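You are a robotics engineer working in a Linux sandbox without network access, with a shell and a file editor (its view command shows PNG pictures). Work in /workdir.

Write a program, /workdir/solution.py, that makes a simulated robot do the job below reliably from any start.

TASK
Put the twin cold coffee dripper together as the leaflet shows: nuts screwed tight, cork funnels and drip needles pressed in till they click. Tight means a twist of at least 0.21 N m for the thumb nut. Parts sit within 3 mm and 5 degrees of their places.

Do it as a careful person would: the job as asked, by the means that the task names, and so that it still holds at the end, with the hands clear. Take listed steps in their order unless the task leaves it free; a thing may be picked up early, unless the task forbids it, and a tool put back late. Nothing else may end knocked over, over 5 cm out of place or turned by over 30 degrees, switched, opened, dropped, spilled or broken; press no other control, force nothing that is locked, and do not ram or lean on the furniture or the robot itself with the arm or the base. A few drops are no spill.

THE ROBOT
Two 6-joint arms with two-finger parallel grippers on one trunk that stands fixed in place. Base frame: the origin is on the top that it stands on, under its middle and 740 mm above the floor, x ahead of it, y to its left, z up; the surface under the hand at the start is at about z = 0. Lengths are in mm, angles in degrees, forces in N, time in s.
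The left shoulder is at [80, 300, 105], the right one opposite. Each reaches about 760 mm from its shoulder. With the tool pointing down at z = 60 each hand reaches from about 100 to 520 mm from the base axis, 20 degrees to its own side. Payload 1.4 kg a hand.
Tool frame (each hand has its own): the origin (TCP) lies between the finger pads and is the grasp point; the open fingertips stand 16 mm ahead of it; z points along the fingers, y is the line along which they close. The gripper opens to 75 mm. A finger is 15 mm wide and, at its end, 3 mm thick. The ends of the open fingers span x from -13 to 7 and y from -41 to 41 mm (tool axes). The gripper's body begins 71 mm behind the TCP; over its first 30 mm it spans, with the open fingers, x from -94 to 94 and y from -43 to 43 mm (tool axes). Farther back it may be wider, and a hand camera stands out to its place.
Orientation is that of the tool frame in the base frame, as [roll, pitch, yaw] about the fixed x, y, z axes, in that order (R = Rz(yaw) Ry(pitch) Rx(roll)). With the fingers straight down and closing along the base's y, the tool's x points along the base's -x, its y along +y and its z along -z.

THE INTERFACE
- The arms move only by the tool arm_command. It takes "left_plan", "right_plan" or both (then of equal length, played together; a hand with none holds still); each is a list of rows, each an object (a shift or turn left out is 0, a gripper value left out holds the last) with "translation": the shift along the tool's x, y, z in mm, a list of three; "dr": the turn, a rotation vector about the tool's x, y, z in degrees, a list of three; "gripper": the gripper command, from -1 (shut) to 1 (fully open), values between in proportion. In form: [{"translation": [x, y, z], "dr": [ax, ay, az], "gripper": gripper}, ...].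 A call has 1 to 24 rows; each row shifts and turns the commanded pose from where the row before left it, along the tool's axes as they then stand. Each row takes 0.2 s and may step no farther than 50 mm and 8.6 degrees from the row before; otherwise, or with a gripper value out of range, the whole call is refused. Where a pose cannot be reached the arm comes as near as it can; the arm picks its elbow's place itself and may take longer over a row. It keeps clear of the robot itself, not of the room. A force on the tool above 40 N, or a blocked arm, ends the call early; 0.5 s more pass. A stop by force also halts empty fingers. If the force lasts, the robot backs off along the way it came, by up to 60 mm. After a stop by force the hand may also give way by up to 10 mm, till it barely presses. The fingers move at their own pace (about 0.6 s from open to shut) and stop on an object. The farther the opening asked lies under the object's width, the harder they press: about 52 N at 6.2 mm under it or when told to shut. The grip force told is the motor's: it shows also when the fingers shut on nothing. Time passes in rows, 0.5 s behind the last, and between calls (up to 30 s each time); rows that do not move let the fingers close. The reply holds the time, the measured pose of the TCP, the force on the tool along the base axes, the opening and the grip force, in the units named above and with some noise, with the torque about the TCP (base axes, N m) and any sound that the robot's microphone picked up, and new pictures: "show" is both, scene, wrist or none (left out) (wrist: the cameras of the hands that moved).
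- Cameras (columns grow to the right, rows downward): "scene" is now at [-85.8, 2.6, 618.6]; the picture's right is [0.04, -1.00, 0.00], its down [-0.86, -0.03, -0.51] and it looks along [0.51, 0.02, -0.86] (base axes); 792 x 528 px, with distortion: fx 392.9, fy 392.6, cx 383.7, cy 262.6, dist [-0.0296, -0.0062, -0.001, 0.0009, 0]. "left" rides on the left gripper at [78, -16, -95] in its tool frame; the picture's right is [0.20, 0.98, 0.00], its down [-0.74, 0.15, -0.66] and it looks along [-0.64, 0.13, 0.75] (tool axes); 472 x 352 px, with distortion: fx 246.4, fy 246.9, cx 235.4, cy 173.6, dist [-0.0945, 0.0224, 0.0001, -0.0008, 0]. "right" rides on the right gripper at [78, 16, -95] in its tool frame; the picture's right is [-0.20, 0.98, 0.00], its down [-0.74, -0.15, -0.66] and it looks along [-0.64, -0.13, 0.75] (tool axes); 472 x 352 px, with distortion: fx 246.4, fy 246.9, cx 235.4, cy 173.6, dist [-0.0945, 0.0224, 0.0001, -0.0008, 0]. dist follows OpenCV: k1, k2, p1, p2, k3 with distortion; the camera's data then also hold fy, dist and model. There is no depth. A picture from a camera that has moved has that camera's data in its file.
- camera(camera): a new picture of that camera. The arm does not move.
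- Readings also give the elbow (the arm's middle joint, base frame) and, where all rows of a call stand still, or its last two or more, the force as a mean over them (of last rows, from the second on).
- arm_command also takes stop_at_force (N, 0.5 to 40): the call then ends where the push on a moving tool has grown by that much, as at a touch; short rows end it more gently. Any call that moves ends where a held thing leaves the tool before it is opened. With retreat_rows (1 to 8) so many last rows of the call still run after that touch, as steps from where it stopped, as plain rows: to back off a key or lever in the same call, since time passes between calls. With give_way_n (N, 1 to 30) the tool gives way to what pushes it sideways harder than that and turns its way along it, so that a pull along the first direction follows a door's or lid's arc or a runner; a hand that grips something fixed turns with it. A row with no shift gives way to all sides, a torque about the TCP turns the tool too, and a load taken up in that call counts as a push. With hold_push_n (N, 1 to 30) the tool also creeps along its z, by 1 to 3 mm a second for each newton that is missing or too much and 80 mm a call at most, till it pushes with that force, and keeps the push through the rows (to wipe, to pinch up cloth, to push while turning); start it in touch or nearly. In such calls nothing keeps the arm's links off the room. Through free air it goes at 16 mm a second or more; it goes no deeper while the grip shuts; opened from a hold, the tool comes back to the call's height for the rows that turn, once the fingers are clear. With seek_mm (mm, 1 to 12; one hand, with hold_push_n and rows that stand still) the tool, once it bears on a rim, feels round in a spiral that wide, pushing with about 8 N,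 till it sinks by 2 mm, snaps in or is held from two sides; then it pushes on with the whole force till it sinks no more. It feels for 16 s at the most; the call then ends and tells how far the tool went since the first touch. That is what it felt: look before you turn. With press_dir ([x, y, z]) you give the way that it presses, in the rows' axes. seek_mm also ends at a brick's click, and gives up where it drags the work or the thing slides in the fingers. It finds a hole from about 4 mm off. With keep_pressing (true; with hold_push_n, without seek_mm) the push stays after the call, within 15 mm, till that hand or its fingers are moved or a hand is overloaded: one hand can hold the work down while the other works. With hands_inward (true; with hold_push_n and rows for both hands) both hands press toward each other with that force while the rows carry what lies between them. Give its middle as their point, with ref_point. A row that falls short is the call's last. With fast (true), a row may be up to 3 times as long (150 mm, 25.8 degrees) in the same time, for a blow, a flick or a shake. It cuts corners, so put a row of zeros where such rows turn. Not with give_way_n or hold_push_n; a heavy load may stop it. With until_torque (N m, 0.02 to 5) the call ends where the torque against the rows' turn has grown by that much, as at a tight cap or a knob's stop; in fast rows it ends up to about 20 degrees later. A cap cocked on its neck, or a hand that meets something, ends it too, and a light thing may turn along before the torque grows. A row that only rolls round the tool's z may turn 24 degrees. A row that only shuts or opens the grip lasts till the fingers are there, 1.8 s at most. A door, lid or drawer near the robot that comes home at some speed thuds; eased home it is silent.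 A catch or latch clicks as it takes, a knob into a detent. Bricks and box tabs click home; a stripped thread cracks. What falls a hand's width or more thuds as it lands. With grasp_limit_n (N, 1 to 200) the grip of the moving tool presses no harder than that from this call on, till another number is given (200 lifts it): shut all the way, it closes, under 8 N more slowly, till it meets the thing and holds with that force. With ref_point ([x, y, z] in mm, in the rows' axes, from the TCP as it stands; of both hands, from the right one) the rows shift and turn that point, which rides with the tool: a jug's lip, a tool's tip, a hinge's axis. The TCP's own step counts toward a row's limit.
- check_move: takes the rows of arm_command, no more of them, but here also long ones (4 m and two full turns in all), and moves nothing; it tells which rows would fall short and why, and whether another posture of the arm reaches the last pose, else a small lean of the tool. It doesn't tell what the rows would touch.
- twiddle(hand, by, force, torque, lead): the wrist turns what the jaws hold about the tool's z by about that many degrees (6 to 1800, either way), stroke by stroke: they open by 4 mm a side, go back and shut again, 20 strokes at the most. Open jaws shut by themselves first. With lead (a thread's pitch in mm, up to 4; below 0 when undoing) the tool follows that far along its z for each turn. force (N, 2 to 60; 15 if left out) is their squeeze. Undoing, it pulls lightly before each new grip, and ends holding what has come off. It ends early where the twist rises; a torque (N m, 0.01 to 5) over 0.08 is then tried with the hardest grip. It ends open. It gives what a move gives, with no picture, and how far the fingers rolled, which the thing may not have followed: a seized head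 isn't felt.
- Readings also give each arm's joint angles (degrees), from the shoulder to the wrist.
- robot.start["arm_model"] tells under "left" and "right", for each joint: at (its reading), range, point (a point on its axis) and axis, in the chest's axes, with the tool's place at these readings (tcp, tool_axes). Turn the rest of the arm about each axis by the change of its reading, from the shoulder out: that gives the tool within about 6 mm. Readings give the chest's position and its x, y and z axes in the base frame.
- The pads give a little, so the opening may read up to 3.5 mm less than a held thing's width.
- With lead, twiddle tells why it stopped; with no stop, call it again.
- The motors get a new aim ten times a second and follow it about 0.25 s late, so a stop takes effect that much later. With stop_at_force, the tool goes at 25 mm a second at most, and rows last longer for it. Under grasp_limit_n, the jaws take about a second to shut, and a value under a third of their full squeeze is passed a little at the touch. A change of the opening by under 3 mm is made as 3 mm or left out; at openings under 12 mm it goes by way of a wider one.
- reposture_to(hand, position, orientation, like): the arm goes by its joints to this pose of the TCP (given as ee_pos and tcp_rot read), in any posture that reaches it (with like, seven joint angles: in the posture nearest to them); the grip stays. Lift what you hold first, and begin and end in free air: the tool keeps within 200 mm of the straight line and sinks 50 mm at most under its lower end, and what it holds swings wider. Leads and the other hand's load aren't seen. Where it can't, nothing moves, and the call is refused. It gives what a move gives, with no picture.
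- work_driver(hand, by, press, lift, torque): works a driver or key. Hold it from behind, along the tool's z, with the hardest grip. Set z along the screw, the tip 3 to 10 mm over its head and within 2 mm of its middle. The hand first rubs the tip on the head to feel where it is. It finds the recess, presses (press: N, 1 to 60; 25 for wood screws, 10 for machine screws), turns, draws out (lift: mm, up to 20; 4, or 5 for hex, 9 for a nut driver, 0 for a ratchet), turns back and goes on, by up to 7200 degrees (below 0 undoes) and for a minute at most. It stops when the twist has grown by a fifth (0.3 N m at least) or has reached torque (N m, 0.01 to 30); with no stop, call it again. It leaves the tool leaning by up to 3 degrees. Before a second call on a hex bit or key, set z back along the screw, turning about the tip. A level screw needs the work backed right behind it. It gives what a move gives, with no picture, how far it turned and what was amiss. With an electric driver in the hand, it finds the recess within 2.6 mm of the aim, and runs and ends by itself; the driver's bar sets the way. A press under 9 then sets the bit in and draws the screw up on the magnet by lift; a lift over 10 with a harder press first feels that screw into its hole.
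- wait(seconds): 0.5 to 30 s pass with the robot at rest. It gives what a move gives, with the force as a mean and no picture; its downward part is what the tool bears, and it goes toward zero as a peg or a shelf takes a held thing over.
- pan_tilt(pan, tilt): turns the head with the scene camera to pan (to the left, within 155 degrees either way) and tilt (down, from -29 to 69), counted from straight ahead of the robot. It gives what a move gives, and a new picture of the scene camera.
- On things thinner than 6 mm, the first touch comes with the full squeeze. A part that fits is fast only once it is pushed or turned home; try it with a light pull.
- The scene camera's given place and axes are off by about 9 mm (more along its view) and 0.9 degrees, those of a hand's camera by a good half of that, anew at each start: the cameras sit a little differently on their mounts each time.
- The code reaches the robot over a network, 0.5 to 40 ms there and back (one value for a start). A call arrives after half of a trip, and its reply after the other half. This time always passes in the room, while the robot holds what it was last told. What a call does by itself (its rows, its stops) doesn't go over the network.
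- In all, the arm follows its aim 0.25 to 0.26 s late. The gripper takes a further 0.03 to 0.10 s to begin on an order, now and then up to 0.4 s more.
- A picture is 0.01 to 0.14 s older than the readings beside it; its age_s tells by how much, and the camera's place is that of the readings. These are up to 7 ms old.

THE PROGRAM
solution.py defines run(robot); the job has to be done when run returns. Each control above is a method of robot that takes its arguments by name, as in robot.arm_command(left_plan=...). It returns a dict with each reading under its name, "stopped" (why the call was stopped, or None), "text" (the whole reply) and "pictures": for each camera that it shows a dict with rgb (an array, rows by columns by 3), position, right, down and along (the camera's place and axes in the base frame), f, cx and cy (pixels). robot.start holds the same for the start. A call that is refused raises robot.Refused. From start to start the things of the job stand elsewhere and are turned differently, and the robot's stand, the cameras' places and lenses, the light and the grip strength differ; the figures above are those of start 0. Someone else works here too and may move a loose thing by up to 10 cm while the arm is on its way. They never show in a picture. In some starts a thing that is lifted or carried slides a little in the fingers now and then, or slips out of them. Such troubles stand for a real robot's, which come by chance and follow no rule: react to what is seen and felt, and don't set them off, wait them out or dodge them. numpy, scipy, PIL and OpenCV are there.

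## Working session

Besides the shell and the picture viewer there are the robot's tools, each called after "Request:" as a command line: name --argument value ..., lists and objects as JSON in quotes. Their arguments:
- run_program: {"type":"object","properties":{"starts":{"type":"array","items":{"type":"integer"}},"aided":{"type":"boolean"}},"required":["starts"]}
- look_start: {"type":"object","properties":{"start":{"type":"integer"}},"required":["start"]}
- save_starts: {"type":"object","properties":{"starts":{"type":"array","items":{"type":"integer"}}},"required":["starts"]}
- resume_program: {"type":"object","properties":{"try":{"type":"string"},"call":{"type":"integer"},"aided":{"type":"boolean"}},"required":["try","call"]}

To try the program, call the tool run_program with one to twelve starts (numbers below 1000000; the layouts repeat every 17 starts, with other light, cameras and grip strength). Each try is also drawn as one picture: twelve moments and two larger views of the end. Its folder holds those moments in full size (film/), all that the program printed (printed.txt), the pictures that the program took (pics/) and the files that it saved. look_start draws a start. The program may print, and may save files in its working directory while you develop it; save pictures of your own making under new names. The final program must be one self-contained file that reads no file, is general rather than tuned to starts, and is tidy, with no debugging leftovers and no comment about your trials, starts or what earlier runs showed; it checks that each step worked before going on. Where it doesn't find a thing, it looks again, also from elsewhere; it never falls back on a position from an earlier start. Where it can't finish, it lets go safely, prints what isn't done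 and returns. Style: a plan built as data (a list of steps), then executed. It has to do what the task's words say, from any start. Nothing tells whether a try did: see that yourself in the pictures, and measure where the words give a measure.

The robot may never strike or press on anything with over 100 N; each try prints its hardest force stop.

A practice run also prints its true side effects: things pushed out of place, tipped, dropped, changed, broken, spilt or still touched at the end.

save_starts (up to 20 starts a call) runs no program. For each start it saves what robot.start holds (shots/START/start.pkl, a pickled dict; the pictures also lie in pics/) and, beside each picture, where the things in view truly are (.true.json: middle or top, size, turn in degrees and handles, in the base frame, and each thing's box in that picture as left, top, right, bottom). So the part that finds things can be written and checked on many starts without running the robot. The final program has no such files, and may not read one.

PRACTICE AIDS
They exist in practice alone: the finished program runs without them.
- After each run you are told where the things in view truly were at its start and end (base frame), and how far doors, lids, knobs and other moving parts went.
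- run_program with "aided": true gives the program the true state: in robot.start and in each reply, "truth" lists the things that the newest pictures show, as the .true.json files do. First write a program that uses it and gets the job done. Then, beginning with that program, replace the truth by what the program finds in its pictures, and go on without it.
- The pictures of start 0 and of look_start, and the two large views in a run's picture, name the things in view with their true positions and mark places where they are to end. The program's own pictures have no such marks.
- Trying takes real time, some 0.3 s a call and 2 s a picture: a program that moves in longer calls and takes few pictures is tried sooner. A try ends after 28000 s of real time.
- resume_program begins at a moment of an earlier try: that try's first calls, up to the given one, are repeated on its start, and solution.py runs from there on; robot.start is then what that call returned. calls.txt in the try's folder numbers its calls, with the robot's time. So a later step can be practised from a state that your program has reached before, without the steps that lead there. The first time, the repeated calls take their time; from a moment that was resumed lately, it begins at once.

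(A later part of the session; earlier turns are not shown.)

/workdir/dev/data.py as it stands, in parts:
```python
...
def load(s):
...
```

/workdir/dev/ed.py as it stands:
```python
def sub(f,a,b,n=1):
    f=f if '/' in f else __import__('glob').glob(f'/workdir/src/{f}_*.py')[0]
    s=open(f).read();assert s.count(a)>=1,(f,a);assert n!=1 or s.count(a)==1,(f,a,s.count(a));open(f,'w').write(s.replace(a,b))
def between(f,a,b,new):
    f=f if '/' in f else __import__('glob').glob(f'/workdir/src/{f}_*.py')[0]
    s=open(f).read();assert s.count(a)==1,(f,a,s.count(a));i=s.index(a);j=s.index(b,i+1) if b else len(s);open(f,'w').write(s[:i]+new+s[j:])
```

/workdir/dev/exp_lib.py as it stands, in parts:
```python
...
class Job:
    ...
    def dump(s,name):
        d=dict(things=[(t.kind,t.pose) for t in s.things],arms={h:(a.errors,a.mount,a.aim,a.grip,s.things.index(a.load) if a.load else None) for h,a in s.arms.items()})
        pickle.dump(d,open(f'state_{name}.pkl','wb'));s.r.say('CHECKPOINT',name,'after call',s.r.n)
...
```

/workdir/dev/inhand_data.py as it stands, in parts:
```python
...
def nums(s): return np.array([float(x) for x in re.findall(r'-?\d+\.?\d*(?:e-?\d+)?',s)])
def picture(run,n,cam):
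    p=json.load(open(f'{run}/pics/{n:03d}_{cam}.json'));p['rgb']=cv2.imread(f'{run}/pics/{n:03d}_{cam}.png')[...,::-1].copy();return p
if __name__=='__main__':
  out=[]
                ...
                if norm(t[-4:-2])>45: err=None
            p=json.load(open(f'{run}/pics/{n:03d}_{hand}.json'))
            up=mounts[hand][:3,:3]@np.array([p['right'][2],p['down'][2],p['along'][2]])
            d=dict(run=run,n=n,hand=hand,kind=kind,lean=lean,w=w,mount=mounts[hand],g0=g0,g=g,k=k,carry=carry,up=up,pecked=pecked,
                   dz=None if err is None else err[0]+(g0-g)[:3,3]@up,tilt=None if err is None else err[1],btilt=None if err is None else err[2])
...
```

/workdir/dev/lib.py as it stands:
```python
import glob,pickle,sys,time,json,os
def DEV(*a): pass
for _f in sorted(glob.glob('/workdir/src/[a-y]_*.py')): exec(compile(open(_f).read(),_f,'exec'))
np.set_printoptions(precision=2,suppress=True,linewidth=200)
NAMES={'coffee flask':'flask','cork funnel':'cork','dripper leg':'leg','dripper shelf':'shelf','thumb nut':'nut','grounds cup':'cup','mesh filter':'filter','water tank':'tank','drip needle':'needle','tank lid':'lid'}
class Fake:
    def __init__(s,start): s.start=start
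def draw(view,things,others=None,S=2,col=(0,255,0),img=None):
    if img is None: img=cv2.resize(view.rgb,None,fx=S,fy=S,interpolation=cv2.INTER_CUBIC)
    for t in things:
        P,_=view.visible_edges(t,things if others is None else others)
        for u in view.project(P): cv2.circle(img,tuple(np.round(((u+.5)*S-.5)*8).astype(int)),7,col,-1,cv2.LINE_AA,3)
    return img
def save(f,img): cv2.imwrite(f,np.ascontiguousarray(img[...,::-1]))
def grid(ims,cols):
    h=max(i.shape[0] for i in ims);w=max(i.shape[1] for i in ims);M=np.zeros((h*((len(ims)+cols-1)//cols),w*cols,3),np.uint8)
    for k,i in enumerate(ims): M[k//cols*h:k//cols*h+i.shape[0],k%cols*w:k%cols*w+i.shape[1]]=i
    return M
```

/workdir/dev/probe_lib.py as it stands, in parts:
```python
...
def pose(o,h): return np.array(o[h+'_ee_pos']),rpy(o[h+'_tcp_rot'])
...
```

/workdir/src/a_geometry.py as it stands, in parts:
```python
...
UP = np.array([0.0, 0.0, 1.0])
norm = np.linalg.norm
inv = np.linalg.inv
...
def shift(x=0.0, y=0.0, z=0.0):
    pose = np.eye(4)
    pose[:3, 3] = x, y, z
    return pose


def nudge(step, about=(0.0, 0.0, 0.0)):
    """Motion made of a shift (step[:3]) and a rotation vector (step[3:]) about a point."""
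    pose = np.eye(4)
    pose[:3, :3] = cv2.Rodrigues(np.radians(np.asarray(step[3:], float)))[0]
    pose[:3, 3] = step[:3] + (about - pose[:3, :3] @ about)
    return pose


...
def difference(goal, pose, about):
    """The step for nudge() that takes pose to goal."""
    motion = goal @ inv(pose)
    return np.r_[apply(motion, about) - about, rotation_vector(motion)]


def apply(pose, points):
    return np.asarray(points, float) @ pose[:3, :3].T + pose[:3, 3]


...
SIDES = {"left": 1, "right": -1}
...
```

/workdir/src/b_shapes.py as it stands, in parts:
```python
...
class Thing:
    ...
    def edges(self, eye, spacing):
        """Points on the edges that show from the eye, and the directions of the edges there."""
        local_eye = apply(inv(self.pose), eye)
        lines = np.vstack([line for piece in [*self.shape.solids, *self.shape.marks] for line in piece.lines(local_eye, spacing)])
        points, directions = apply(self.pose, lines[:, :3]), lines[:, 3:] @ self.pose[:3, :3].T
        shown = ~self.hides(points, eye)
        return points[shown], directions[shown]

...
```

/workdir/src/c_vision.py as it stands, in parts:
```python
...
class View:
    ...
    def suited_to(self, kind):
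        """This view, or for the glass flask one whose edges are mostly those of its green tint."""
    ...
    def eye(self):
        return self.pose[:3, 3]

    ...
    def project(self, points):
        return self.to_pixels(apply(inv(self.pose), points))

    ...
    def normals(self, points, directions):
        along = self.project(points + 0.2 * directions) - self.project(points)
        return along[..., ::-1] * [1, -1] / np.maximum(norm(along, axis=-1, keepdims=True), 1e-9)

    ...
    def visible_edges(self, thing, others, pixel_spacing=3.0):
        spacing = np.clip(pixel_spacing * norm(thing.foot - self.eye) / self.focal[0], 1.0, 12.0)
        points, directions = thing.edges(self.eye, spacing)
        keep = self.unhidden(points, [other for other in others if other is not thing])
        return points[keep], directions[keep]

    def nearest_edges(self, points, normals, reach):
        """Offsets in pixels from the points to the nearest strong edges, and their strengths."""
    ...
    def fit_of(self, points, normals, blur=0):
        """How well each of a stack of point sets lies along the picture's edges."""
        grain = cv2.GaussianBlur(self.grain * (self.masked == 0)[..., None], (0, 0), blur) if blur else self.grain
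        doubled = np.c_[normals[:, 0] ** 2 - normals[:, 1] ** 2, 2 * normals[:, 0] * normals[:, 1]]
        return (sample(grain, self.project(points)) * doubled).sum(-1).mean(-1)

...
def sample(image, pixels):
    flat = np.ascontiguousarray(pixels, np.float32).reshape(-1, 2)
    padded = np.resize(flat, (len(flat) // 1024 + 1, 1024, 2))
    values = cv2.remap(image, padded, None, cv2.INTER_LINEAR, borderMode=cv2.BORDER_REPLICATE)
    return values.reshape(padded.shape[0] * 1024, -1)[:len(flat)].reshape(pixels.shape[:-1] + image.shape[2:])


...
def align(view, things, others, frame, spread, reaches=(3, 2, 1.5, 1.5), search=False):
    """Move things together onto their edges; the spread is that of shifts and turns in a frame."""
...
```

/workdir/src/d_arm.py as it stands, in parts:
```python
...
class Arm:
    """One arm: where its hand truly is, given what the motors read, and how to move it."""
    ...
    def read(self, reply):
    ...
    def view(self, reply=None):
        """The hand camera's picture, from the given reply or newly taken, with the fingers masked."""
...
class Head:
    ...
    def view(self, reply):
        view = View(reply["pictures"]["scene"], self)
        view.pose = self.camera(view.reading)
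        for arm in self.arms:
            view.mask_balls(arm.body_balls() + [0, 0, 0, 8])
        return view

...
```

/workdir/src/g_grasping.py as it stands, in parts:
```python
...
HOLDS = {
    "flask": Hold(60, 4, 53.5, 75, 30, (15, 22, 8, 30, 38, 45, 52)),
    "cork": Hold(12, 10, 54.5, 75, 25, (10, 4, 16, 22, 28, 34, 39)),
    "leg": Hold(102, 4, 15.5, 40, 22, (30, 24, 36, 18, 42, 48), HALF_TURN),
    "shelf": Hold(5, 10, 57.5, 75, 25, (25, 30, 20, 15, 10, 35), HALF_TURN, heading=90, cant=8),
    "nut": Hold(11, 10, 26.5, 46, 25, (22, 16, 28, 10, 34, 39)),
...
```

```bash
cd /workdir && python3 - <<'E'
exec(open('/workdir/dev/ed.py').read())
f='/workdir/dev/inhand_data.py'
sub(f,"""            p=json.load(open(f'{run}/pics/{n:03d}_{hand}.json'))
            up=mounts[hand][:3,:3]@np.array([p['right'][2],p['down'][2],p['along'][2]])
            d=dict(""","""            has=os.path.exists(f'{run}/pics/{n:03d}_{hand}.json');up=g0[:3,2]
            if has:
                p=json.load(open(f'{run}/pics/{n:03d}_{hand}.json'));up=mounts[hand][:3,:3]@np.array([p['right'][2],p['down'][2],p['along'][2]])
            d=dict(has=has,""")
E
export OMP_NUM_THREADS=1 OPENBLAS_NUM_THREADS=1; python3 dev/inhand_data.py 039 043 && python3 - <<'E'
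import pickle,itertools,numpy as np
D=pickle.load(open('/workdir/dev/inhand.pkl','rb'))
for key,g in itertools.groupby(D,lambda d:(d['run'][-11:],d['carry'],d['kind'],d['lean'])):
    g=list(g);dz=[d['dz'] for d in g if d['dz'] is not None]
    if dz and (max(map(abs,dz))>3.6 or max(abs(d['tilt']-d['btilt']) for d in g if d['dz'] is not None)>3.4):
        print(key,' '.join('-' if d['dz'] is None else f"{'*' if d['pecked'] else ''}{d['dz']:.0f}/{d['tilt']:.0f},{d['btilt']:.0f}" for d in g[:9]))
print(len(set((d['run'],d['carry']) for d in D)),sum(d['has'] for d in D))
E
```

```text
922
('/039_start0', 3, 'cork', 10.0) 2/2,2 6/10,10 -0/1,1
('/039_start1', 1, 'flask', 15.0) 4/8,8 -1/0,1 -1/0,0
('/039_start1', 2, 'flask', 15.0) 5/9,10 -4/0,0 -5/0,0
('/039_start1', 7, 'shelf', 25.0) 4/2,2 14/9,9 1/0,0 *2/1,1
('/039_start1', 15, 'tank', 35.0) 2/2,2 7/10,9 1/1,0 *1/0,0
('/039_start1', 16, 'needle', 50.0) 95/0,0 - - -
('/039_start3', 7, 'shelf', 20.0) 2/1,1 6/10,10 1/1,0
('/039_start3', 16, 'needle', 50.0) 94/0,0 - - -
('/039_start3', 19, 'lid', 39.0) 1/1,1 4/8,9 -2/1,0 *-1/1,1 *-0/1,1 *-0/1,1 *-1/1,0
('/039_start4', 2, 'flask', 22.0) 2/9,9 -4/0,0 -4/0,0
('/039_start5', 2, 'flask', 15.0) 5/8,8 -0/1,1 -1/0,0
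('/039_start6', 1, 'flask', 15.0) 2/1,1 4/1,1 3/1,0
('/039_start6', 5, 'leg', 30.0) 1/2,2 2/2,1 0/1,0 *0/0,0 *1/1,0 *0/1,0 *1/2,0 *0/1,0 *1/5,1
('/039_start6', 6, 'leg', 30.0) 0/2,2 -0/1,1 -1/0,0 *1/4,0 *-1/0,0 *1/8,0
('/039_start6', 7, 'shelf', 25.0) 3/1,1 6/9,9 0/0,0
('/039_start6', 13, 'filter', 22.0) 1/1,1 5/10,10 -0/1,0
('/039_start6', 16, 'needle', 50.0) 94/0,1 - - -
('/039_start6', 18, 'lid', 39.0) 1/2,2 7/10,9 -0/1,0 *-0/1,0
('/039_start6', 19, 'lid', 39.0) 2/2,2 8/9,9 1/0,0 *2/0,0
('/039_start7', 2, 'flask', 22.0) 5/9,9 -4/1,0 -3/1,0
('/039_start7', 5, 'leg', 30.0) -1/1,1 -2/1,0 -2/0,0 *-2/0,0 *-1/5,0 *-3/1,0 *-3/2,1 *-2/1,0 *-2/2,1
('/039_start7', 6, 'leg', 30.0) 0/2,2 -1/1,0 -2/0,0 *-0/0,1 *0/3,0 *-0/4,0 *-0/5,0 *-2/1,0
('/039_start7', 7, 'shelf', 25.0) 3/2,1 10/9,10 -0/0,0 *0/1,0 *1/0,0 *1/1,0 *1/0,0 *2/1,1 *1/1,0
('/039_start7', 9, 'nut', 20.0) 4/10,10 5/10,10 2/0,0
('/039_start7', 19, 'lid', 39.0) 1/1,1 6/10,10 0/1,0 *0/1,1
('/039_start7', 20, 'lid', 20.0) 5/10,10 3/11,0 -3/1,1
('/039_start7', 21, 'lid', 42.0) 1/1,1 5/9,9 -1/0,0 *-1/0,0
('/043_start0', 3, 'cork', 10.0) 1/2,1 4/10,10 -1/1,0
('043_start10', 3, 'cork', 16.0) 1/1,1 6/11,10 -1/1,1
('043_start10', 7, 'shelf', 30.0) 7/2,2 2/1,0 1/0,0
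('043_start10', 9, 'nut', 39.0) 0/1,1 4/12,1 5/11,0 *4/8,1 *5/8,0 *6/10,0 *6/10,0 *6/10,0
('043_start10', 10, 'cup', 28.0) 2/2,1 7/9,9 0/1,0
('043_start10', 14, 'tank', 42.0) 1/1,1 -1/1,0 -0/2,1 *8/3,0
('043_start10', 15, 'tank', 42.0) 30/0,2 30/1,1
('043_start11', 1, 'flask', 15.0) 5/9,9 5/9,9 -1/1,0
('043_start11', 2, 'flask', 15.0) -1/1,1 5/9,9 4/0,0
('043_start11', 3, 'cork', 10.0) 0/1,0 6/10,10 -1/0,0
('043_start11', 6, 'leg', 36.0) 3/9,9 -1/1,1 4/0,0 *5/1,0 *4/1,0 *4/1,0
('043_start11', 7, 'shelf', 25.0) 5/2,2 15/9,9 1/0,0 *2/1,1
('043_start13', 5, 'leg', 30.0) -0/2,2 4/3,0 4/3,0 *3/3,0 *5/3,0 *4/3,0 *4/3,0 *4/3,0 *3/4,0
('043_start13', 7, 'shelf', 20.0) 2/1,1 6/11,11 2/1,2
('043_start13', 11, 'cup', 16.0) 0/1,1 5/9,9 -0/0,0
('043_start13', 14, 'tank', 42.0) 6/8,8 2/3,2 2/2,1 *2/2,0
('043_start13', 16, 'needle', 50.0) 94/0,0 - - -
('043_start13', 18, 'lid', 42.0) 1/1,1 6/8,9 0/1,0 *0/1,0
('043_start13', 19, 'lid', 36.0) 6/8,8 5/10,10 1/0,0 *1/0,1
('043_start15', 6, 'leg', 30.0) -0/3,2 10/1,1 9/1,0 *9/1,0 *9/0,0 *11/9,2 *7/2,0 *8/2,1
('043_start15', 7, 'shelf', 25.0) 3/1,1 10/10,10 1/0,0
('043_start15', 11, 'cup', 42.0) 5/8,8 2/1,1 1/0,1
('043_start15', 18, 'lid', 42.0) 7/8,8 6/9,9 0/1,0 *0/1,0
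('043_start15', 19, 'lid', 42.0) -1/0,0 6/9,9 1/1,0 *-1/0,0
('043_start16', 2, 'flask', 30.0) 1/2,2 2/6,0 2/6,0
('043_start16', 7, 'shelf', 20.0) 2/1,1 5/10,10 1/1,1
('043_start16', 11, 'cup', 28.0) 7/6,6 2/1,1 2/0,0
('/043_start2', 1, 'flask', 22.0) 1/2,2 6/9,9 -2/1,0
('/043_start2', 9, 'shelf', 30.0) 4/1,1 1/1,1 -0/0,0 *7/3,0
('/043_start2', 11, 'nut', 22.0) 1/2,2 4/10,10 1/1,0
('/043_start2', 13, 'cup', 28.0) 5/9,9 2/3,1 1/0,0
('/043_start2', 18, 'needle', 50.0) 94/0,1 - - -
('/043_start2', 20, 'lid', 42.0) 2/1,1 5/10,9 -0/1,0 *0/0,1
('/043_start2', 21, 'lid', 45.0) 1/1,1 7/9,9 1/1,0 *1/1,0
('/043_start5', 2, 'flask', 30.0) -1/2,2 1/3,1 2/8,1
('/043_start8', 1, 'flask', 15.0) 4/8,8 -1/0,0 -1/0,0
('/043_start8', 2, 'flask', 15.0) -2/1,1 2/9,9 -4/1,0
('/043_start8', 6, 'leg', 30.0) 4/9,10 5/8,9 0/0,0
('/043_start8', 7, 'shelf', 25.0) 6/2,2 15/9,9 1/0,0
('/043_start8', 15, 'tank', 35.0) 11/18,18 2/9,8 -2/0,1 *-2/0,1
('/043_start8', 16, 'needle', 50.0) 96/0,0 - - -
('/043_start8', 18, 'lid', 42.0) 2/2,2 6/10,9 -1/1,0 *-0/0,0
('/043_start8', 19, 'lid', 45.0) 0/1,1 6/9,9 1/0,0 *1/1,0
('/043_start9', 2, 'flask', 15.0) 4/8,8 -1/0,1 -1/1,0
('/043_start9', 6, 'leg', 30.0) 1/2,2 5/2,0 4/2,0 *5/2,0 *4/3,0 *4/2,0 *4/2,0 *4/2,0 *4/2,0
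('/043_start9', 7, 'shelf', 20.0) 2/1,2 7/12,11 2/2,2
229 209
```

```bash
cd /workdir && python3 - <<'E'
import pickle,itertools,numpy as np,collections,glob
D=pickle.load(open('/workdir/dev/inhand.pkl','rb'))
for key,g in itertools.groupby(D,lambda d:d['run']):
    g=list(g);print(key[-11:],len(g),sum(d['has'] for d in g),len(glob.glob(key+'/pics/*.png')),len(glob.glob(key+'/v*inhand.jpg')))
print(collections.Counter(d['kind'] for d in D if d['has']))
E
```

```text
/039_start0 22 6 52 22
/039_start1 91 14 165 91
/039_start2 6 3 49 6
/039_start3 66 17 149 66
/039_start4 4 1 99 4
/039_start5 6 3 42 6
/039_start6 72 17 150 72
/039_start7 93 26 177 93
/043_start0 15 4 48 15
043_start10 50 2 114 50
043_start11 31 10 93 31
043_start12 3 3 41 3
043_start13 116 27 203 116
043_start14 18 6 58 18
043_start15 71 14 157 71
043_start16 46 11 118 46
/043_start2 70 16 169 70
/043_start5 12 4 72 12
/043_start8 64 8 157 64
/043_start9 66 17 144 66
Counter({'leg': 57, 'flask': 51, 'needle': 28, 'cork': 20, 'lid': 17, 'tank': 16, 'shelf': 7, 'nut': 7, 'filter': 5, 'cup': 1})
```

```bash
cd /workdir && python3 - <<'E'
import cv2,glob,numpy as np,re
run='runs/043_start13'
P={f:cv2.resize(cv2.imread(f),(59,44),interpolation=cv2.INTER_AREA).astype(float) for f in sorted(glob.glob(run+'/pics/*.png')) if 'scene' not in f}
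n=0;k=0
for l in open(run+'/log.txt'):
    if l.startswith('  #'): n=int(l.split()[0][1:])
    if l.startswith('   pic') and 'inhand' in l:
        im=cv2.resize(cv2.imread(run+'/'+l.split()[1]),(59,44),interpolation=cv2.INTER_AREA).astype(float)
        d={f:np.abs(im-p).mean() for f,p in P.items()};b=min(d,key=d.get);k+=1
        if k%4==0: print(n,b[-14:],round(d[b],1))
E
```

```text
40 s/056_left.png 0.4
55 s/075_left.png 0.4
81 s/106_left.png 0.4
111 s/140_left.png 0.4
132 s/163_left.png 0.4
153 s/186_left.png 0.4
172 s/206_left.png 0.4
195 s/231_left.png 0.4
214 s/252_left.png 0.4
238 s/277_left.png 0.4
258 s/299_left.png 0.4
276 s/318_left.png 0.4
301 s/344_left.png 0.4
316 s/360_left.png 0.4
340 s/385_left.png 0.4
364 s/410_left.png 0.4
389 s/436_left.png 0.4
417 s/466_left.png 0.6
435 s/485_left.png 0.3
495 s/548_left.png 0.3
571 s/628_left.png 0.5
590 s/648_left.png 0.4
609 s/667_left.png 0.4
633 s/692_left.png 0.4
657 s/717_left.png 0.4
679 s/739_left.png 0.4
710 s/771_left.png 0.4
741 s/803_left.png 0.4
762 s/825_left.png 0.4
```

```bash
cd /workdir && python3 - <<'E'
exec(open('/workdir/dev/ed.py').read())
f='/workdir/dev/inhand_data.py'
sub(f,"""def picture(run,n,cam):
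    p=json.load(open(f'{run}/pics/{n:03d}_{cam}.json'));p['rgb']=cv2.imread(f'{run}/pics/{n:03d}_{cam}.png')[...,::-1].copy();return p
""","""def picture(png):
    p=json.load(open(png[:-4]+'.json'));p['rgb']=cv2.imread(png)[...,::-1].copy();return p
_small={}
def small(f): return cv2.resize(cv2.imread(f),(59,44),interpolation=cv2.INTER_AREA).astype(np.float32)
def original(run,jpg):
    if run not in _small: _small[run]={f:small(f) for f in sorted(glob.glob(run+'/pics/*.png')) if 'scene' not in f}
    im=small(run+'/'+jpg);d={f:np.abs(im-p).mean() for f,p in _small[run].items()};b=min(d,key=d.get)
    return b if d[b]<2.5 else None
""")
sub(f,"""            has=os.path.exists(f'{run}/pics/{n:03d}_{hand}.json');up=g0[:3,2]
            if has:
                p=json.load(open(f'{run}/pics/{n:03d}_{hand}.json'));""","""            jpg=[x.split()[1] for x in L[i+1:i+5] if x.startswith('   pic')];has=jpg and original(run,jpg[0]);up=g0[:3,2]
            if has:
                p=json.load(open(has[:-4]+'.json'));""")
E
export OMP_NUM_THREADS=1 OPENBLAS_NUM_THREADS=1; python3 dev/inhand_data.py 039 043 && cat > dev/ih.py <<'E'
exec(open('/workdir/dev/inhand_data.py').read().split("if __name__")[0])
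D=[d for d in pickle.load(open('/workdir/dev/inhand.pkl','rb')) if d['has']]
def load(d):
    """view and nominal thing, in a frame whose z is up and whose origin is the TCP"""
    arm=Arm.__new__(Arm);arm.name=d['hand'];arm.side=SIDES[arm.name];arm.mount=d['mount'];arm.opening=d['w'];arm.errors=np.zeros(19);arm.joints=np.zeros(6)
    T=np.eye(4);T[:3,:3]=Rotation.align_vectors(UP[None],d['up'][None])[0].as_matrix()
    arm.tool=lambda j=None:T
    return arm.view({'pictures':{arm.name:picture(d['has'])}}),Thing(d['kind'],T@d['g0']),T
def pick(run,carry): return [d for d in D if d['run'].endswith(run) and d['carry']==carry]
E
python3 - <<'E'
exec(open('/workdir/dev/ih.py').read())
print(len(D));ims=[]
for run,c,ks in [('043_start13',5,(0,2)),('043_start15',6,(0,2)),('043_start10',9,(0,2)),('043_start10',14,(2,3)),('043_start10',15,(0,1)),('043_start16',2,(0,2))]:
    for k in ks:
        d=pick(run,c)[k];v,t,T=load(d);ims.append(cv2.resize(draw(v,[t]),None,fx=.5,fy=.5,interpolation=cv2.INTER_AREA))
save('/tmp/a.png',grid(ims,4))
E
```

```text
922
922
```

View /tmp/a.png

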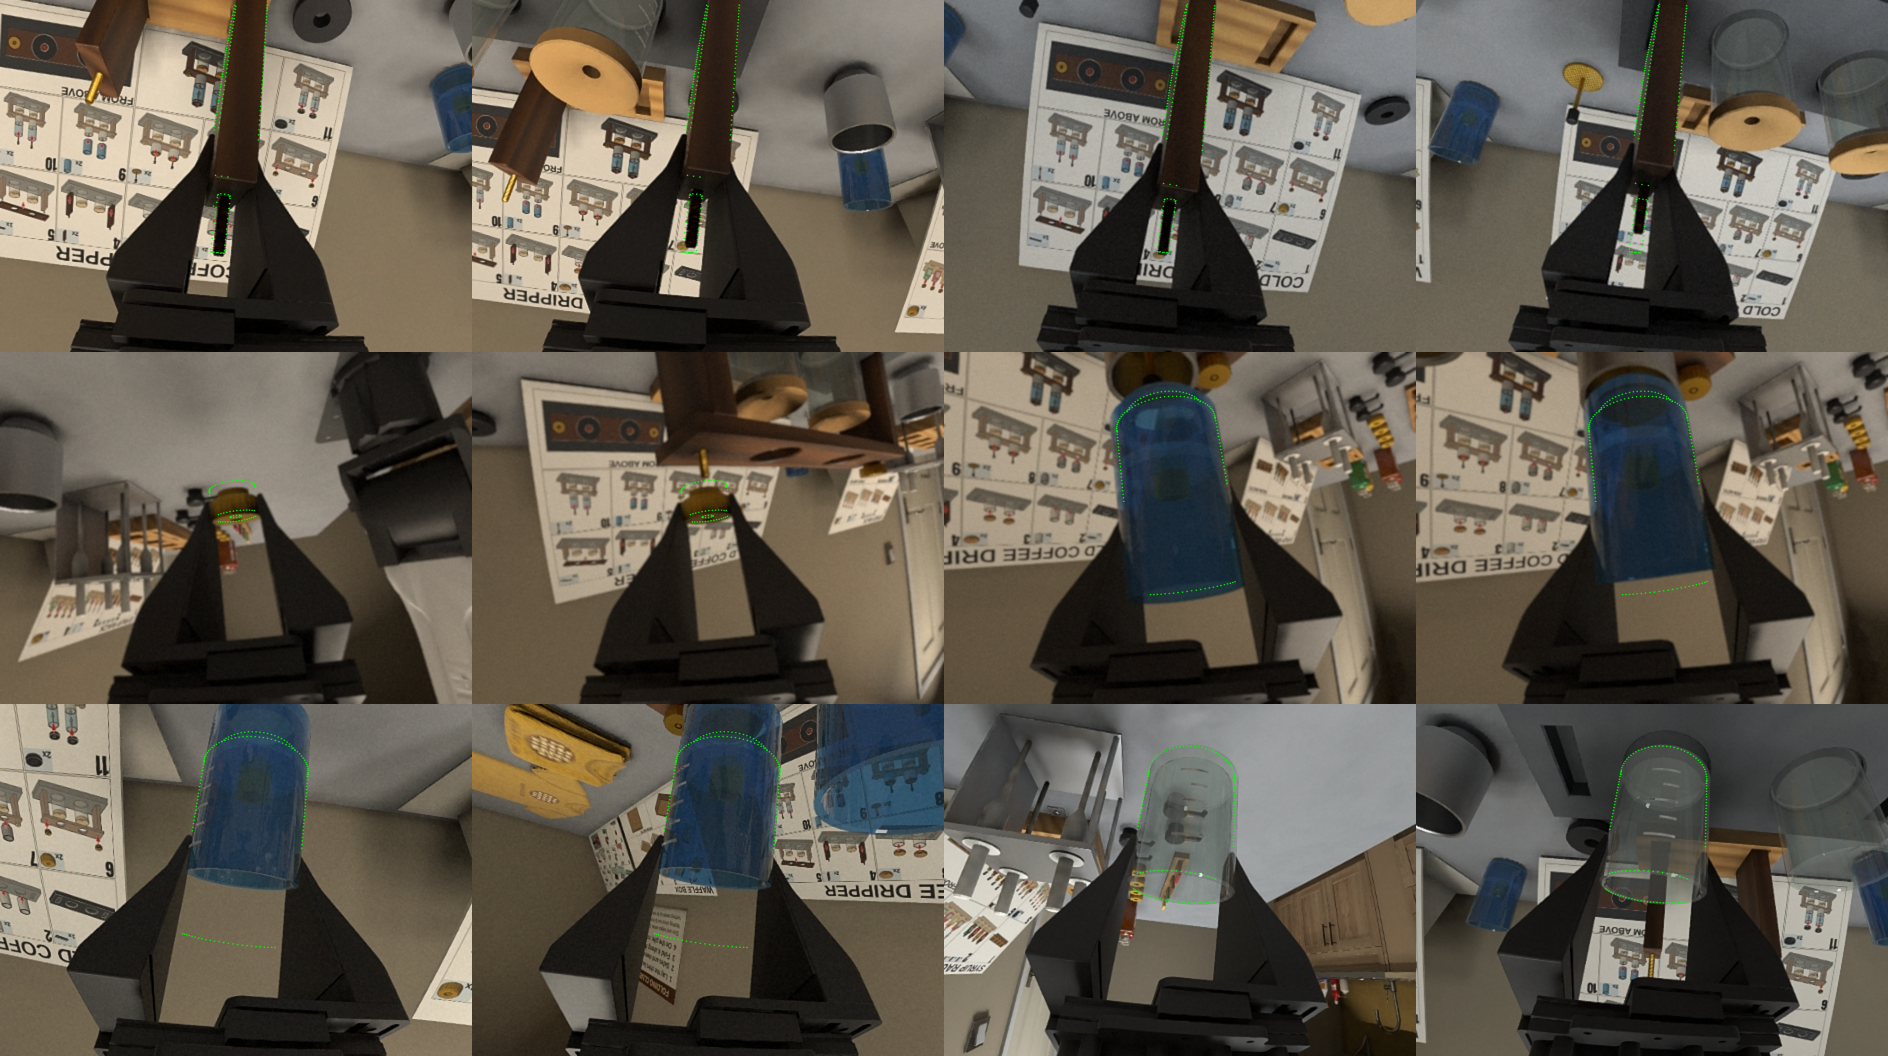

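```bash
cd /workdir && cat > dev/ih2.py <<'E'
exec(open('/workdir/dev/ih.py').read())
def support(view,thing,others,base):
    P,Dr=view.visible_edges(thing,others)
    if not len(P): return 0.
    N=view.normals(P,Dr);dbl=np.c_[N[:,0]**2-N[:,1]**2,2*N[:,0]*N[:,1]]
    off,st=view.nearest_edges(P,N,2)
    g=(sample(view.grain,view.project(P)+N*off[:,None])*dbl).sum(-1)
    s=np.clip(g*2,0,1)*np.exp(-0.5*(off/1.0)**2)
    return (s-base).sum()
def hypotheses(view,thing,frame,K=3):
    hold=HOLDS[thing.kind]
    reach=min(34,thing.shape.height-hold.height+8)
    G=np.array([(p,s,r) for p in(-2,0,2) for s in np.arange(-4,reach,1.25) for r in np.arange(-14,14.1,2)])
    steps=np.zeros((len(G),6));steps[:,0]=G[:,0];steps[:,2]=-G[:,1];steps[:,4]=G[:,2]
    P,Dr=thing.edges(view.eye,2.5);N=view.normals(P,Dr);local=apply(inv(frame),P)
    turns=frame[:3,:3]@Rotation.from_rotvec(steps[:,3:],degrees=True).as_matrix()
    moved=local@turns.transpose(0,2,1)+apply(frame,steps[:,:3])[:,None]
    sc=view.fit_of(moved,N,1.0);out=[]
    for _ in range(K):
        k=sc.argmax();out.append(steps[k]);sc[norm((steps-steps[k])/[4,1,3,1,5,1],axis=1)<1]=-9
    return out
def estimate(view,thing,T,base=0.4):
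    hold=HOLDS[thing.kind];view=view.suited_to(thing.kind)
    frame=T@shift(*hold.pads);y=frame[:3,1];z=thing.pose[:3,2];frame[:3,:3]=np.c_[np.cross(y,z),y,z]
    res=[]
    for step in [np.zeros(6)]+hypotheses(view,thing,frame):
        t=Thing(thing.kind,frame@nudge(step)@inv(frame)@thing.pose)
        align(view,[t],[],frame,[0.6,0.5,0.7,0.5,1,0.5],(2,1.5,1.5))
        res.append((difference(inv(frame)@t.pose,inv(frame)@thing.pose,np.zeros(3)),support(view,t,[],base),len(view.visible_edges(t,[])[0]),t))
    return res,frame
if __name__=='__main__':
  out=[];t0=time.time()
  for i,d in enumerate(D):
    if d['k']>3: continue
    v,t,T=load(d);res,frame=estimate(v,t,T);out.append((i,[r[:3] for r in res]))
  pickle.dump(out,open('/tmp/ih2.pkl','wb'));print(time.time()-t0,len(out))
E
export OMP_NUM_THREADS=1 OPENBLAS_NUM_THREADS=1; python3 dev/ih2.py && cat > /tmp/an.py <<'E'
exec(open('/workdir/dev/ih.py').read())
out=pickle.load(open('/tmp/ih2.pkl','rb'))
for kind in HOLDS:
    rows=[(D[i],r) for i,r in out if D[i]['kind']==kind]
    if not rows: continue
    S=np.array([r[0][0] for d,r in rows]);print(kind,len(rows),'steady',S.mean(0)[[0,2,4]],S.std(0)[[0,2,4]],'support',np.percentile([r[0][1] for d,r in rows],[5,50,95]),'n',np.median([r[0][2] for d,r in rows]))
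    al=[]
    for d,r in rows:
        b=max(r[1:],key=lambda x:x[1]);al.append((b[1]-r[0][1],d,b))
    for g,d,b in sorted(al,key=lambda x:-x[0])[:11]:
        print('    ',d['run'][-11:],d['carry'],d['k'],'gain %.0f'%g,b[0][[0,2,4]],'true dz',None if d['dz'] is None else round(d['dz']),d['tilt'],d['btilt'])
E
python3 /tmp/an.py
```

```text
48.33653211593628 750
flask 115 steady [-0.3   0.27 -0.18] [0.35 0.35 0.63] support [-2.1  31.12 56.65] n 129.0
     043_start11 2 2 gain 62 [-1.72 -3.9   1.92] true dz 4 0.0 0.2
     /039_start6 2 1 gain 49 [-2.73 -1.    1.76] true dz 1 0.0 1.1
     /039_start6 2 2 gain 48 [-3.38 -0.43  1.48] true dz 1 1.0 0.4
     /039_start6 1 2 gain 39 [ 1.69 -5.61  1.79] true dz 4 1.0 0.1
     /039_start6 2 0 gain 39 [-3.03 -0.59  1.66] true dz 3 6.0 5.2
     /039_start6 1 1 gain 39 [-0.31 -5.35 -0.66] true dz 4 1.0 1.0
     /039_start3 2 1 gain 33 [-2.73  1.58  1.84] true dz 0 2.0 1.4
     043_start14 2 0 gain 33 [-2.48  2.13  1.67] true dz -1 2.0 1.9
     /039_start3 2 2 gain 32 [-3.    1.73  1.71] true dz -1 0.0 0.6
     /043_start2 2 1 gain 31 [ 2.65  0.84 -1.66] true dz 2 3.0 1.9
     043_start16 2 0 gain 31 [-2.17  1.74  0.85] true dz 1 2.0 2.2
cork 103 steady [ 0.17  0.17 -0.45] [0.26 0.27 0.46] support [12.69 52.08 63.35] n 126.0
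     /039_start0 4 1 gain 67 [ 1.68  0.83 -1.42] true dz None None None
     /039_start0 4 2 gain 58 [ 1.81  0.75 -1.75] true dz None None None
     /039_start0 4 3 gain 39 [ 1.86  0.72 -1.76] true dz None None None
     043_start14 4 2 gain 36 [2.41 1.15 0.18] true dz None None None
     043_start14 4 1 gain 34 [2.31 1.13 0.22] true dz None None None
     /043_start2 5 2 gain 30 [ 1.89 -0.07 -0.23] true dz None None None
     /043_start2 5 0 gain 26 [ 1.75  0.   -0.35] true dz None None None
     /043_start2 5 1 gain 24 [ 1.63 -0.11 -0.28] true dz None None None
     043_start14 4 0 gain 24 [2.29 1.16 0.22] true dz None None None
     /043_start5 4 0 gain 11 [ 2.38  0.1  -1.04] true dz None None None
     /039_start0 4 0 gain 9 [ 1.82  0.73 -1.74] true dz None None None
leg 91 steady [0.25 0.21 0.07] [0.27 0.23 0.45] support [60.71 69.56 75.37] n 151.0
     /039_start6 6 3 gain 24 [-1.56  2.45  3.81] true dz 1 4.0 0.2
     /043_start9 6 1 gain 11 [ 0.09 -3.19  2.17] true dz 5 2.0 0.2
     043_start11 5 2 gain 11 [ 2.1  -2.07  0.15] true dz 2 0.0 0.4
     043_start13 6 2 gain 11 [ 0.02  1.19 -1.63] true dz 0 1.0 0.4
     /043_start9 6 3 gain 11 [ 0.27 -3.27  2.97] true dz 5 2.0 0.4
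     /043_start0 5 0 gain 10 [-0.2   1.71 -0.07] true dz 0 2.0 2.0
     043_start11 6 3 gain 10 [ 1.78 -4.28 -0.12] true dz 5 1.0 0.1
     /043_start2 7 0 gain 10 [-0.24  1.66  0.14] true dz 0 2.0 2.1
     /039_start1 5 0 gain 9 [ 0.92  1.58 -0.09] true dz 0 2.0 1.4
     043_start11 6 2 gain 9 [ 1.87 -4.26 -0.39] true dz 4 0.0 0.5
     043_start13 5 1 gain 9 [-1.66 -2.11  0.3 ] true dz 4 3.0 0.4
shelf 40 steady [-0.1   0.22  0.05] [0.31 0.19 0.14] support [126.4  149.3  176.65] n 398.5
     /043_start2 9 3 gain 143 [0.17 0.38 3.41] true dz 7 3.0 0.5
     /039_start1 7 1 gain 14 [1.61 0.46 0.25] true dz 14 9.0 8.9
     /039_start7 7 1 gain 13 [0.09 0.61 0.09] true dz 10 9.0 9.5
     /039_start7 7 0 gain 12 [0.03 0.61 0.08] true dz 3 2.0 1.3
     /039_start1 7 3 gain 12 [1.68 0.38 0.2 ] true dz 2 1.0 0.6
     /039_start7 7 3 gain 9 [0.05 0.68 0.05] true dz 0 1.0 0.3
     /039_start1 7 2 gain 9 [1.6  0.41 0.25] true dz 1 0.0 0.3
     043_start10 7 0 gain 8 [-0.77 -0.23  0.06] true dz 7 2.0 2.0
     043_start10 7 2 gain 6 [-0.82 -0.05 -0.09] true dz 1 0.0 0.2
     /039_start7 7 2 gain 4 [0.09 0.6  0.08] true dz 0 0.0 0.1
     043_start10 7 1 gain 4 [-0.74 -0.25  0.03] true dz 2 1.0 0.5
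nut 80 steady [0.03 0.15 0.02] [0.1  0.33 0.41] support [-7.73 15.25 21.98] n 57.0
     /039_start7 9 0 gain 20 [ 1.9   2.66 -2.31] true dz 4 10.0 9.5
     /039_start7 9 1 gain 20 [ 1.98  4.   10.02] true dz 5 10.0 10.0
     043_start10 9 1 gain 17 [-2.11  4.17 10.1 ] true dz 4 12.0 1.2
     043_start10 9 0 gain 16 [ 1.91 -1.49 13.65] true dz 0 1.0 0.8
     043_start10 9 3 gain 15 [-0.23  2.89 11.53] true dz 3 8.0 0.6
     /039_start7 9 2 gain 14 [ -2.01  -2.23 -13.83] true dz 2 0.0 0.1
     043_start10 9 2 gain 12 [-0.24  2.83  9.59] true dz 4 11.0 0.5
     043_start15 8 2 gain 5 [-2.22 -2.76 11.73] true dz None None None
     043_start15 8 1 gain 5 [ 1.88 -3.73 11.74] true dz None None None
     /039_start7 10 3 gain 4 [ 1.87 -0.04  0.32] true dz 1 1.0 0.8
     /039_start7 10 2 gain 4 [ 1.93 -0.03  0.34] true dz 1 0.0 0.7
cup 64 steady [0.17 0.22 0.29] [0.37 0.31 0.41] support [24.85 56.13 69.79] n 204.5
     /043_start2 13 2 gain 60 [-2.25 -0.92  2.92] true dz 1 0.0 0.2
     043_start15 11 2 gain 52 [-0.48 -0.95  1.  ] true dz 1 0.0 0.6
     /043_start2 13 1 gain 51 [-2.27 -0.9   2.88] true dz 2 3.0 0.8
     /039_start3 10 1 gain 32 [1.77 0.41 0.07] true dz 1 1.0 0.6
     /039_start1 10 2 gain 30 [-1.04  1.64  0.26] true dz 1 2.0 0.3
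     043_start10 11 0 gain 28 [-0.31  1.37 -0.14] true dz 2 1.0 0.8
     /039_start1 10 1 gain 27 [-0.98  1.62  0.26] true dz 0 1.0 0.5
     043_start16 11 2 gain 27 [-0.57 -0.56  2.18] true dz 2 0.0 0.4
     043_start10 11 1 gain 26 [-0.45  1.45 -0.22] true dz -1 1.0 0.6
     /039_start1 10 0 gain 22 [-1.22  1.6   1.2 ] true dz 3 2.0 1.7
     043_start16 11 1 gain 22 [-1.74 -0.06 -0.2 ] true dz 2 1.0 1.0
filter 60 steady [0.12 0.25 0.15] [0.44 0.24 0.66] support [39.96 50.34 63.35] n 167.0
     043_start16 13 1 gain 25 [2.19 1.19 2.07] true dz 0 1.0 0.8
     043_start15 13 0 gain 23 [2.19 0.48 1.24] true dz 0 1.0 0.8
     /039_start6 12 0 gain 23 [2.2  0.49 1.77] true dz 0 2.0 1.4
     /039_start3 12 0 gain 21 [2.18 0.73 0.95] true dz 1 1.0 1.1
     043_start16 12 0 gain 21 [2.3  0.41 1.9 ] true dz 2 1.0 1.3
     /039_start1 13 0 gain 20 [2.1  0.33 1.58] true dz 0 1.0 0.5
     /039_start7 13 0 gain 19 [0.97 1.34 1.09] true dz 0 1.0 0.6
     043_start15 12 1 gain 19 [2.25 0.11 1.51] true dz 0 0.0 0.6
     /039_start1 12 0 gain 18 [2.03 0.51 1.97] true dz 0 1.0 1.1
     043_start13 12 0 gain 18 [2.24 0.17 1.28] true dz 1 1.0 0.9
     043_start16 13 2 gain 18 [0.88 1.31 1.05] true dz 0 1.0 0.3
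tank 74 steady [-0.15  0.11  0.07] [0.42 0.38 0.52] support [-5.61 28.89 68.66] n 154.0
     /039_start1 14 2 gain 70 [-2.31  0.95  1.67] true dz -1 1.0 0.4
     /039_start1 14 1 gain 57 [2.21 1.62 0.08] true dz 3 9.0 8.8
     /043_start8 15 2 gain 56 [-2.14  3.46 -0.16] true dz -3 0.0 0.6
     /039_start1 14 0 gain 56 [-2.44  1.06  1.48] true dz 1 2.0 1.2
     /043_start2 17 1 gain 55 [-2.68  1.48  1.89] true dz -2 0.0 0.6
     /039_start1 14 3 gain 54 [-2.3   0.95  1.7 ] true dz 0 1.0 0.8
     /043_start8 15 3 gain 53 [-2.69  3.42 -0.14] true dz -3 0.0 0.6
     043_start15 14 0 gain 51 [-2.41  0.3   3.42] true dz 0 1.0 1.5
     043_start15 14 1 gain 49 [-2.49  0.32  3.43] true dz 0 1.0 0.3
     /039_start3 14 2 gain 47 [-2.61  0.51  2.16] true dz 0 1.0 0.6
     /043_start8 15 1 gain 46 [-1.99  3.45 -0.15] true dz 4 9.0 8.5
needle 64 steady [0.   0.21 0.26] [0.15 0.28 0.37] support [24.03 38.67 47.18] n 120.0
     /043_start8 17 0 gain 21 [-2.12  1.31  3.28] true dz 1 0.0 0.2
     /043_start8 17 2 gain 21 [-2.08  1.24  3.21] true dz -1 2.0 0.1
     /043_start8 16 3 gain 17 [-2.18  0.7   3.12] true dz None None None
     /043_start8 17 1 gain 17 [-2.13  1.28  3.24] true dz 2 12.0 9.3
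     /043_start8 16 0 gain 16 [ 1.77 -0.16  7.57] true dz 96 0.0 0.1
     /043_start8 16 2 gain 15 [ 1.84 -0.21  7.6 ] true dz None None None
     /043_start8 16 1 gain 14 [ 1.84 -0.22  7.15] true dz None None None
     /039_start3 16 1 gain 11 [2.19 1.19 3.4 ] true dz None None None
     /043_start8 17 3 gain 11 [1.93 0.37 5.75] true dz -1 2.0 0.2
     /039_start1 17 0 gain 11 [1.99 0.89 3.28] true dz -2 1.0 0.2
     /039_start7 18 3 gain 10 [-0.08  1.55  2.29] true dz None None None
lid 59 steady [ 0.09  0.21 -0.18] [0.18 0.24 0.56] support [17.32 44.02 58.48] n 174.0
     /039_start7 20 1 gain 87 [0.29 3.91 1.92] true dz 4 11.0 0.4
     /039_start7 20 2 gain 83 [ 2.21  2.25 -1.4 ] true dz -2 1.0 0.6
     /039_start7 20 0 gain 47 [0.31 3.9  1.83] true dz 5 10.0 9.6
     043_start15 18 2 gain 33 [2.78 0.38 0.88] true dz 0 1.0 0.1
     /043_start8 18 0 gain 32 [0.75 1.12 0.5 ] true dz 2 2.0 1.6
     /043_start2 21 0 gain 30 [2.25 0.4  0.59] true dz 1 1.0 1.0
     /043_start2 20 0 gain 29 [2.1  0.3  0.37] true dz 2 1.0 1.3
     /043_start8 18 2 gain 28 [0.63 1.14 0.58] true dz -1 1.0 0.3
     /039_start3 19 2 gain 28 [2.18 0.39 0.4 ] true dz -1 1.0 0.2
     043_start15 18 3 gain 27 [2.65 0.39 0.87] true dz 0 1.0 0.3
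     /039_start6 18 0 gain 26 [-1.39  1.33  1.12] true dz 1 2.0 1.6
```

```bash
cd /workdir && export OMP_NUM_THREADS=1 OPENBLAS_NUM_THREADS=1; python3 - <<'E'
exec(open('/workdir/dev/ih2.py').read().split("if __name__")[0])
ims=[]
for run,c,ks in [('043_start13',5,(2,)),('043_start15',6,(2,)),('043_start10',14,(3,)),('043_start10',15,(0,)),('043_start16',2,(2,)),('039_start1',14,(2,))]:
    for k in ks:
        d=pick(run,c)[k];v,t,T=load(d);res,frame=estimate(v,t,T)
        print(run,c,k,d['dz'],d['tilt'],[(r[0][[0,2,4]],round(r[1]),r[2]) for r in res])
        v.rgb=np.uint8(255*(v.rgb/255.)**0.6)
        b=max(res[1:],key=lambda r:r[1]);im=draw(v,[b[3]],S=3);ims.append(im[:,400:1000])
save('/tmp/a.png',grid(ims,3))
E
```

```text
043_start13 5 2 3.2237216558976542 3.0 [(array([-0.25,  0.42,  0.38]), 66, 159), (array([-1.48, -2.09,  0.06]), 70, 158), (array([0.14, 0.58, 1.49]), 64, 158), (array([ -1.7, -33.5,  -2.3]), 34, 159)]
043_start15 6 2 9.4 1.0 [(array([ 0.38,  0.26, -0.14]), 72, 165), (array([ 0.47, -8.8 , -0.66]), 79, 166), (array([ 2.45, -9.34,  2.55]), 75, 166), (array([-1.72, -7.64, -3.26]), 72, 164)]
043_start10 14 3 8.694109860296784 3.0 [(array([-0.52,  0.01,  0.24]), 11, 139), (array([-2.01, -8.28,  6.15]), 19, 151), (array([ -2.33, -13.24,  -5.58]), 24, 165), (array([ -2.42, -18.07,  -7.68]), 13, 159)]
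043_start10 15 0 29.7 0.0 [(array([ 0.16, -0.49, -0.42]), 21, 140), (array([  1.25, -28.02,  -1.11]), 66, 137), (array([  1.93, -19.49,  -6.4 ]), 15, 168), (array([  0.23, -24.91,  -5.92]), 26, 138)]
043_start16 2 2 1.5688737143190963 6.0 [(array([-1.17,  0.6 , -0.41]), 37, 133), (array([-2.18,  1.64,  0.67]), 50, 134), (array([1.37, 0.61, 4.67]), 38, 138), (array([-2.71, -0.59, -3.72]), 28, 133)]
039_start1 14 2 -1.4385829776424544 1.0 [(array([-0.26, -0.09,  0.54]), -18, 162), (array([-2.31,  0.95,  1.67]), 52, 131), (array([2.42, 1.63, 0.06]), 48, 160), (array([ 1.74, -0.68,  5.77]), 41, 139)]
```

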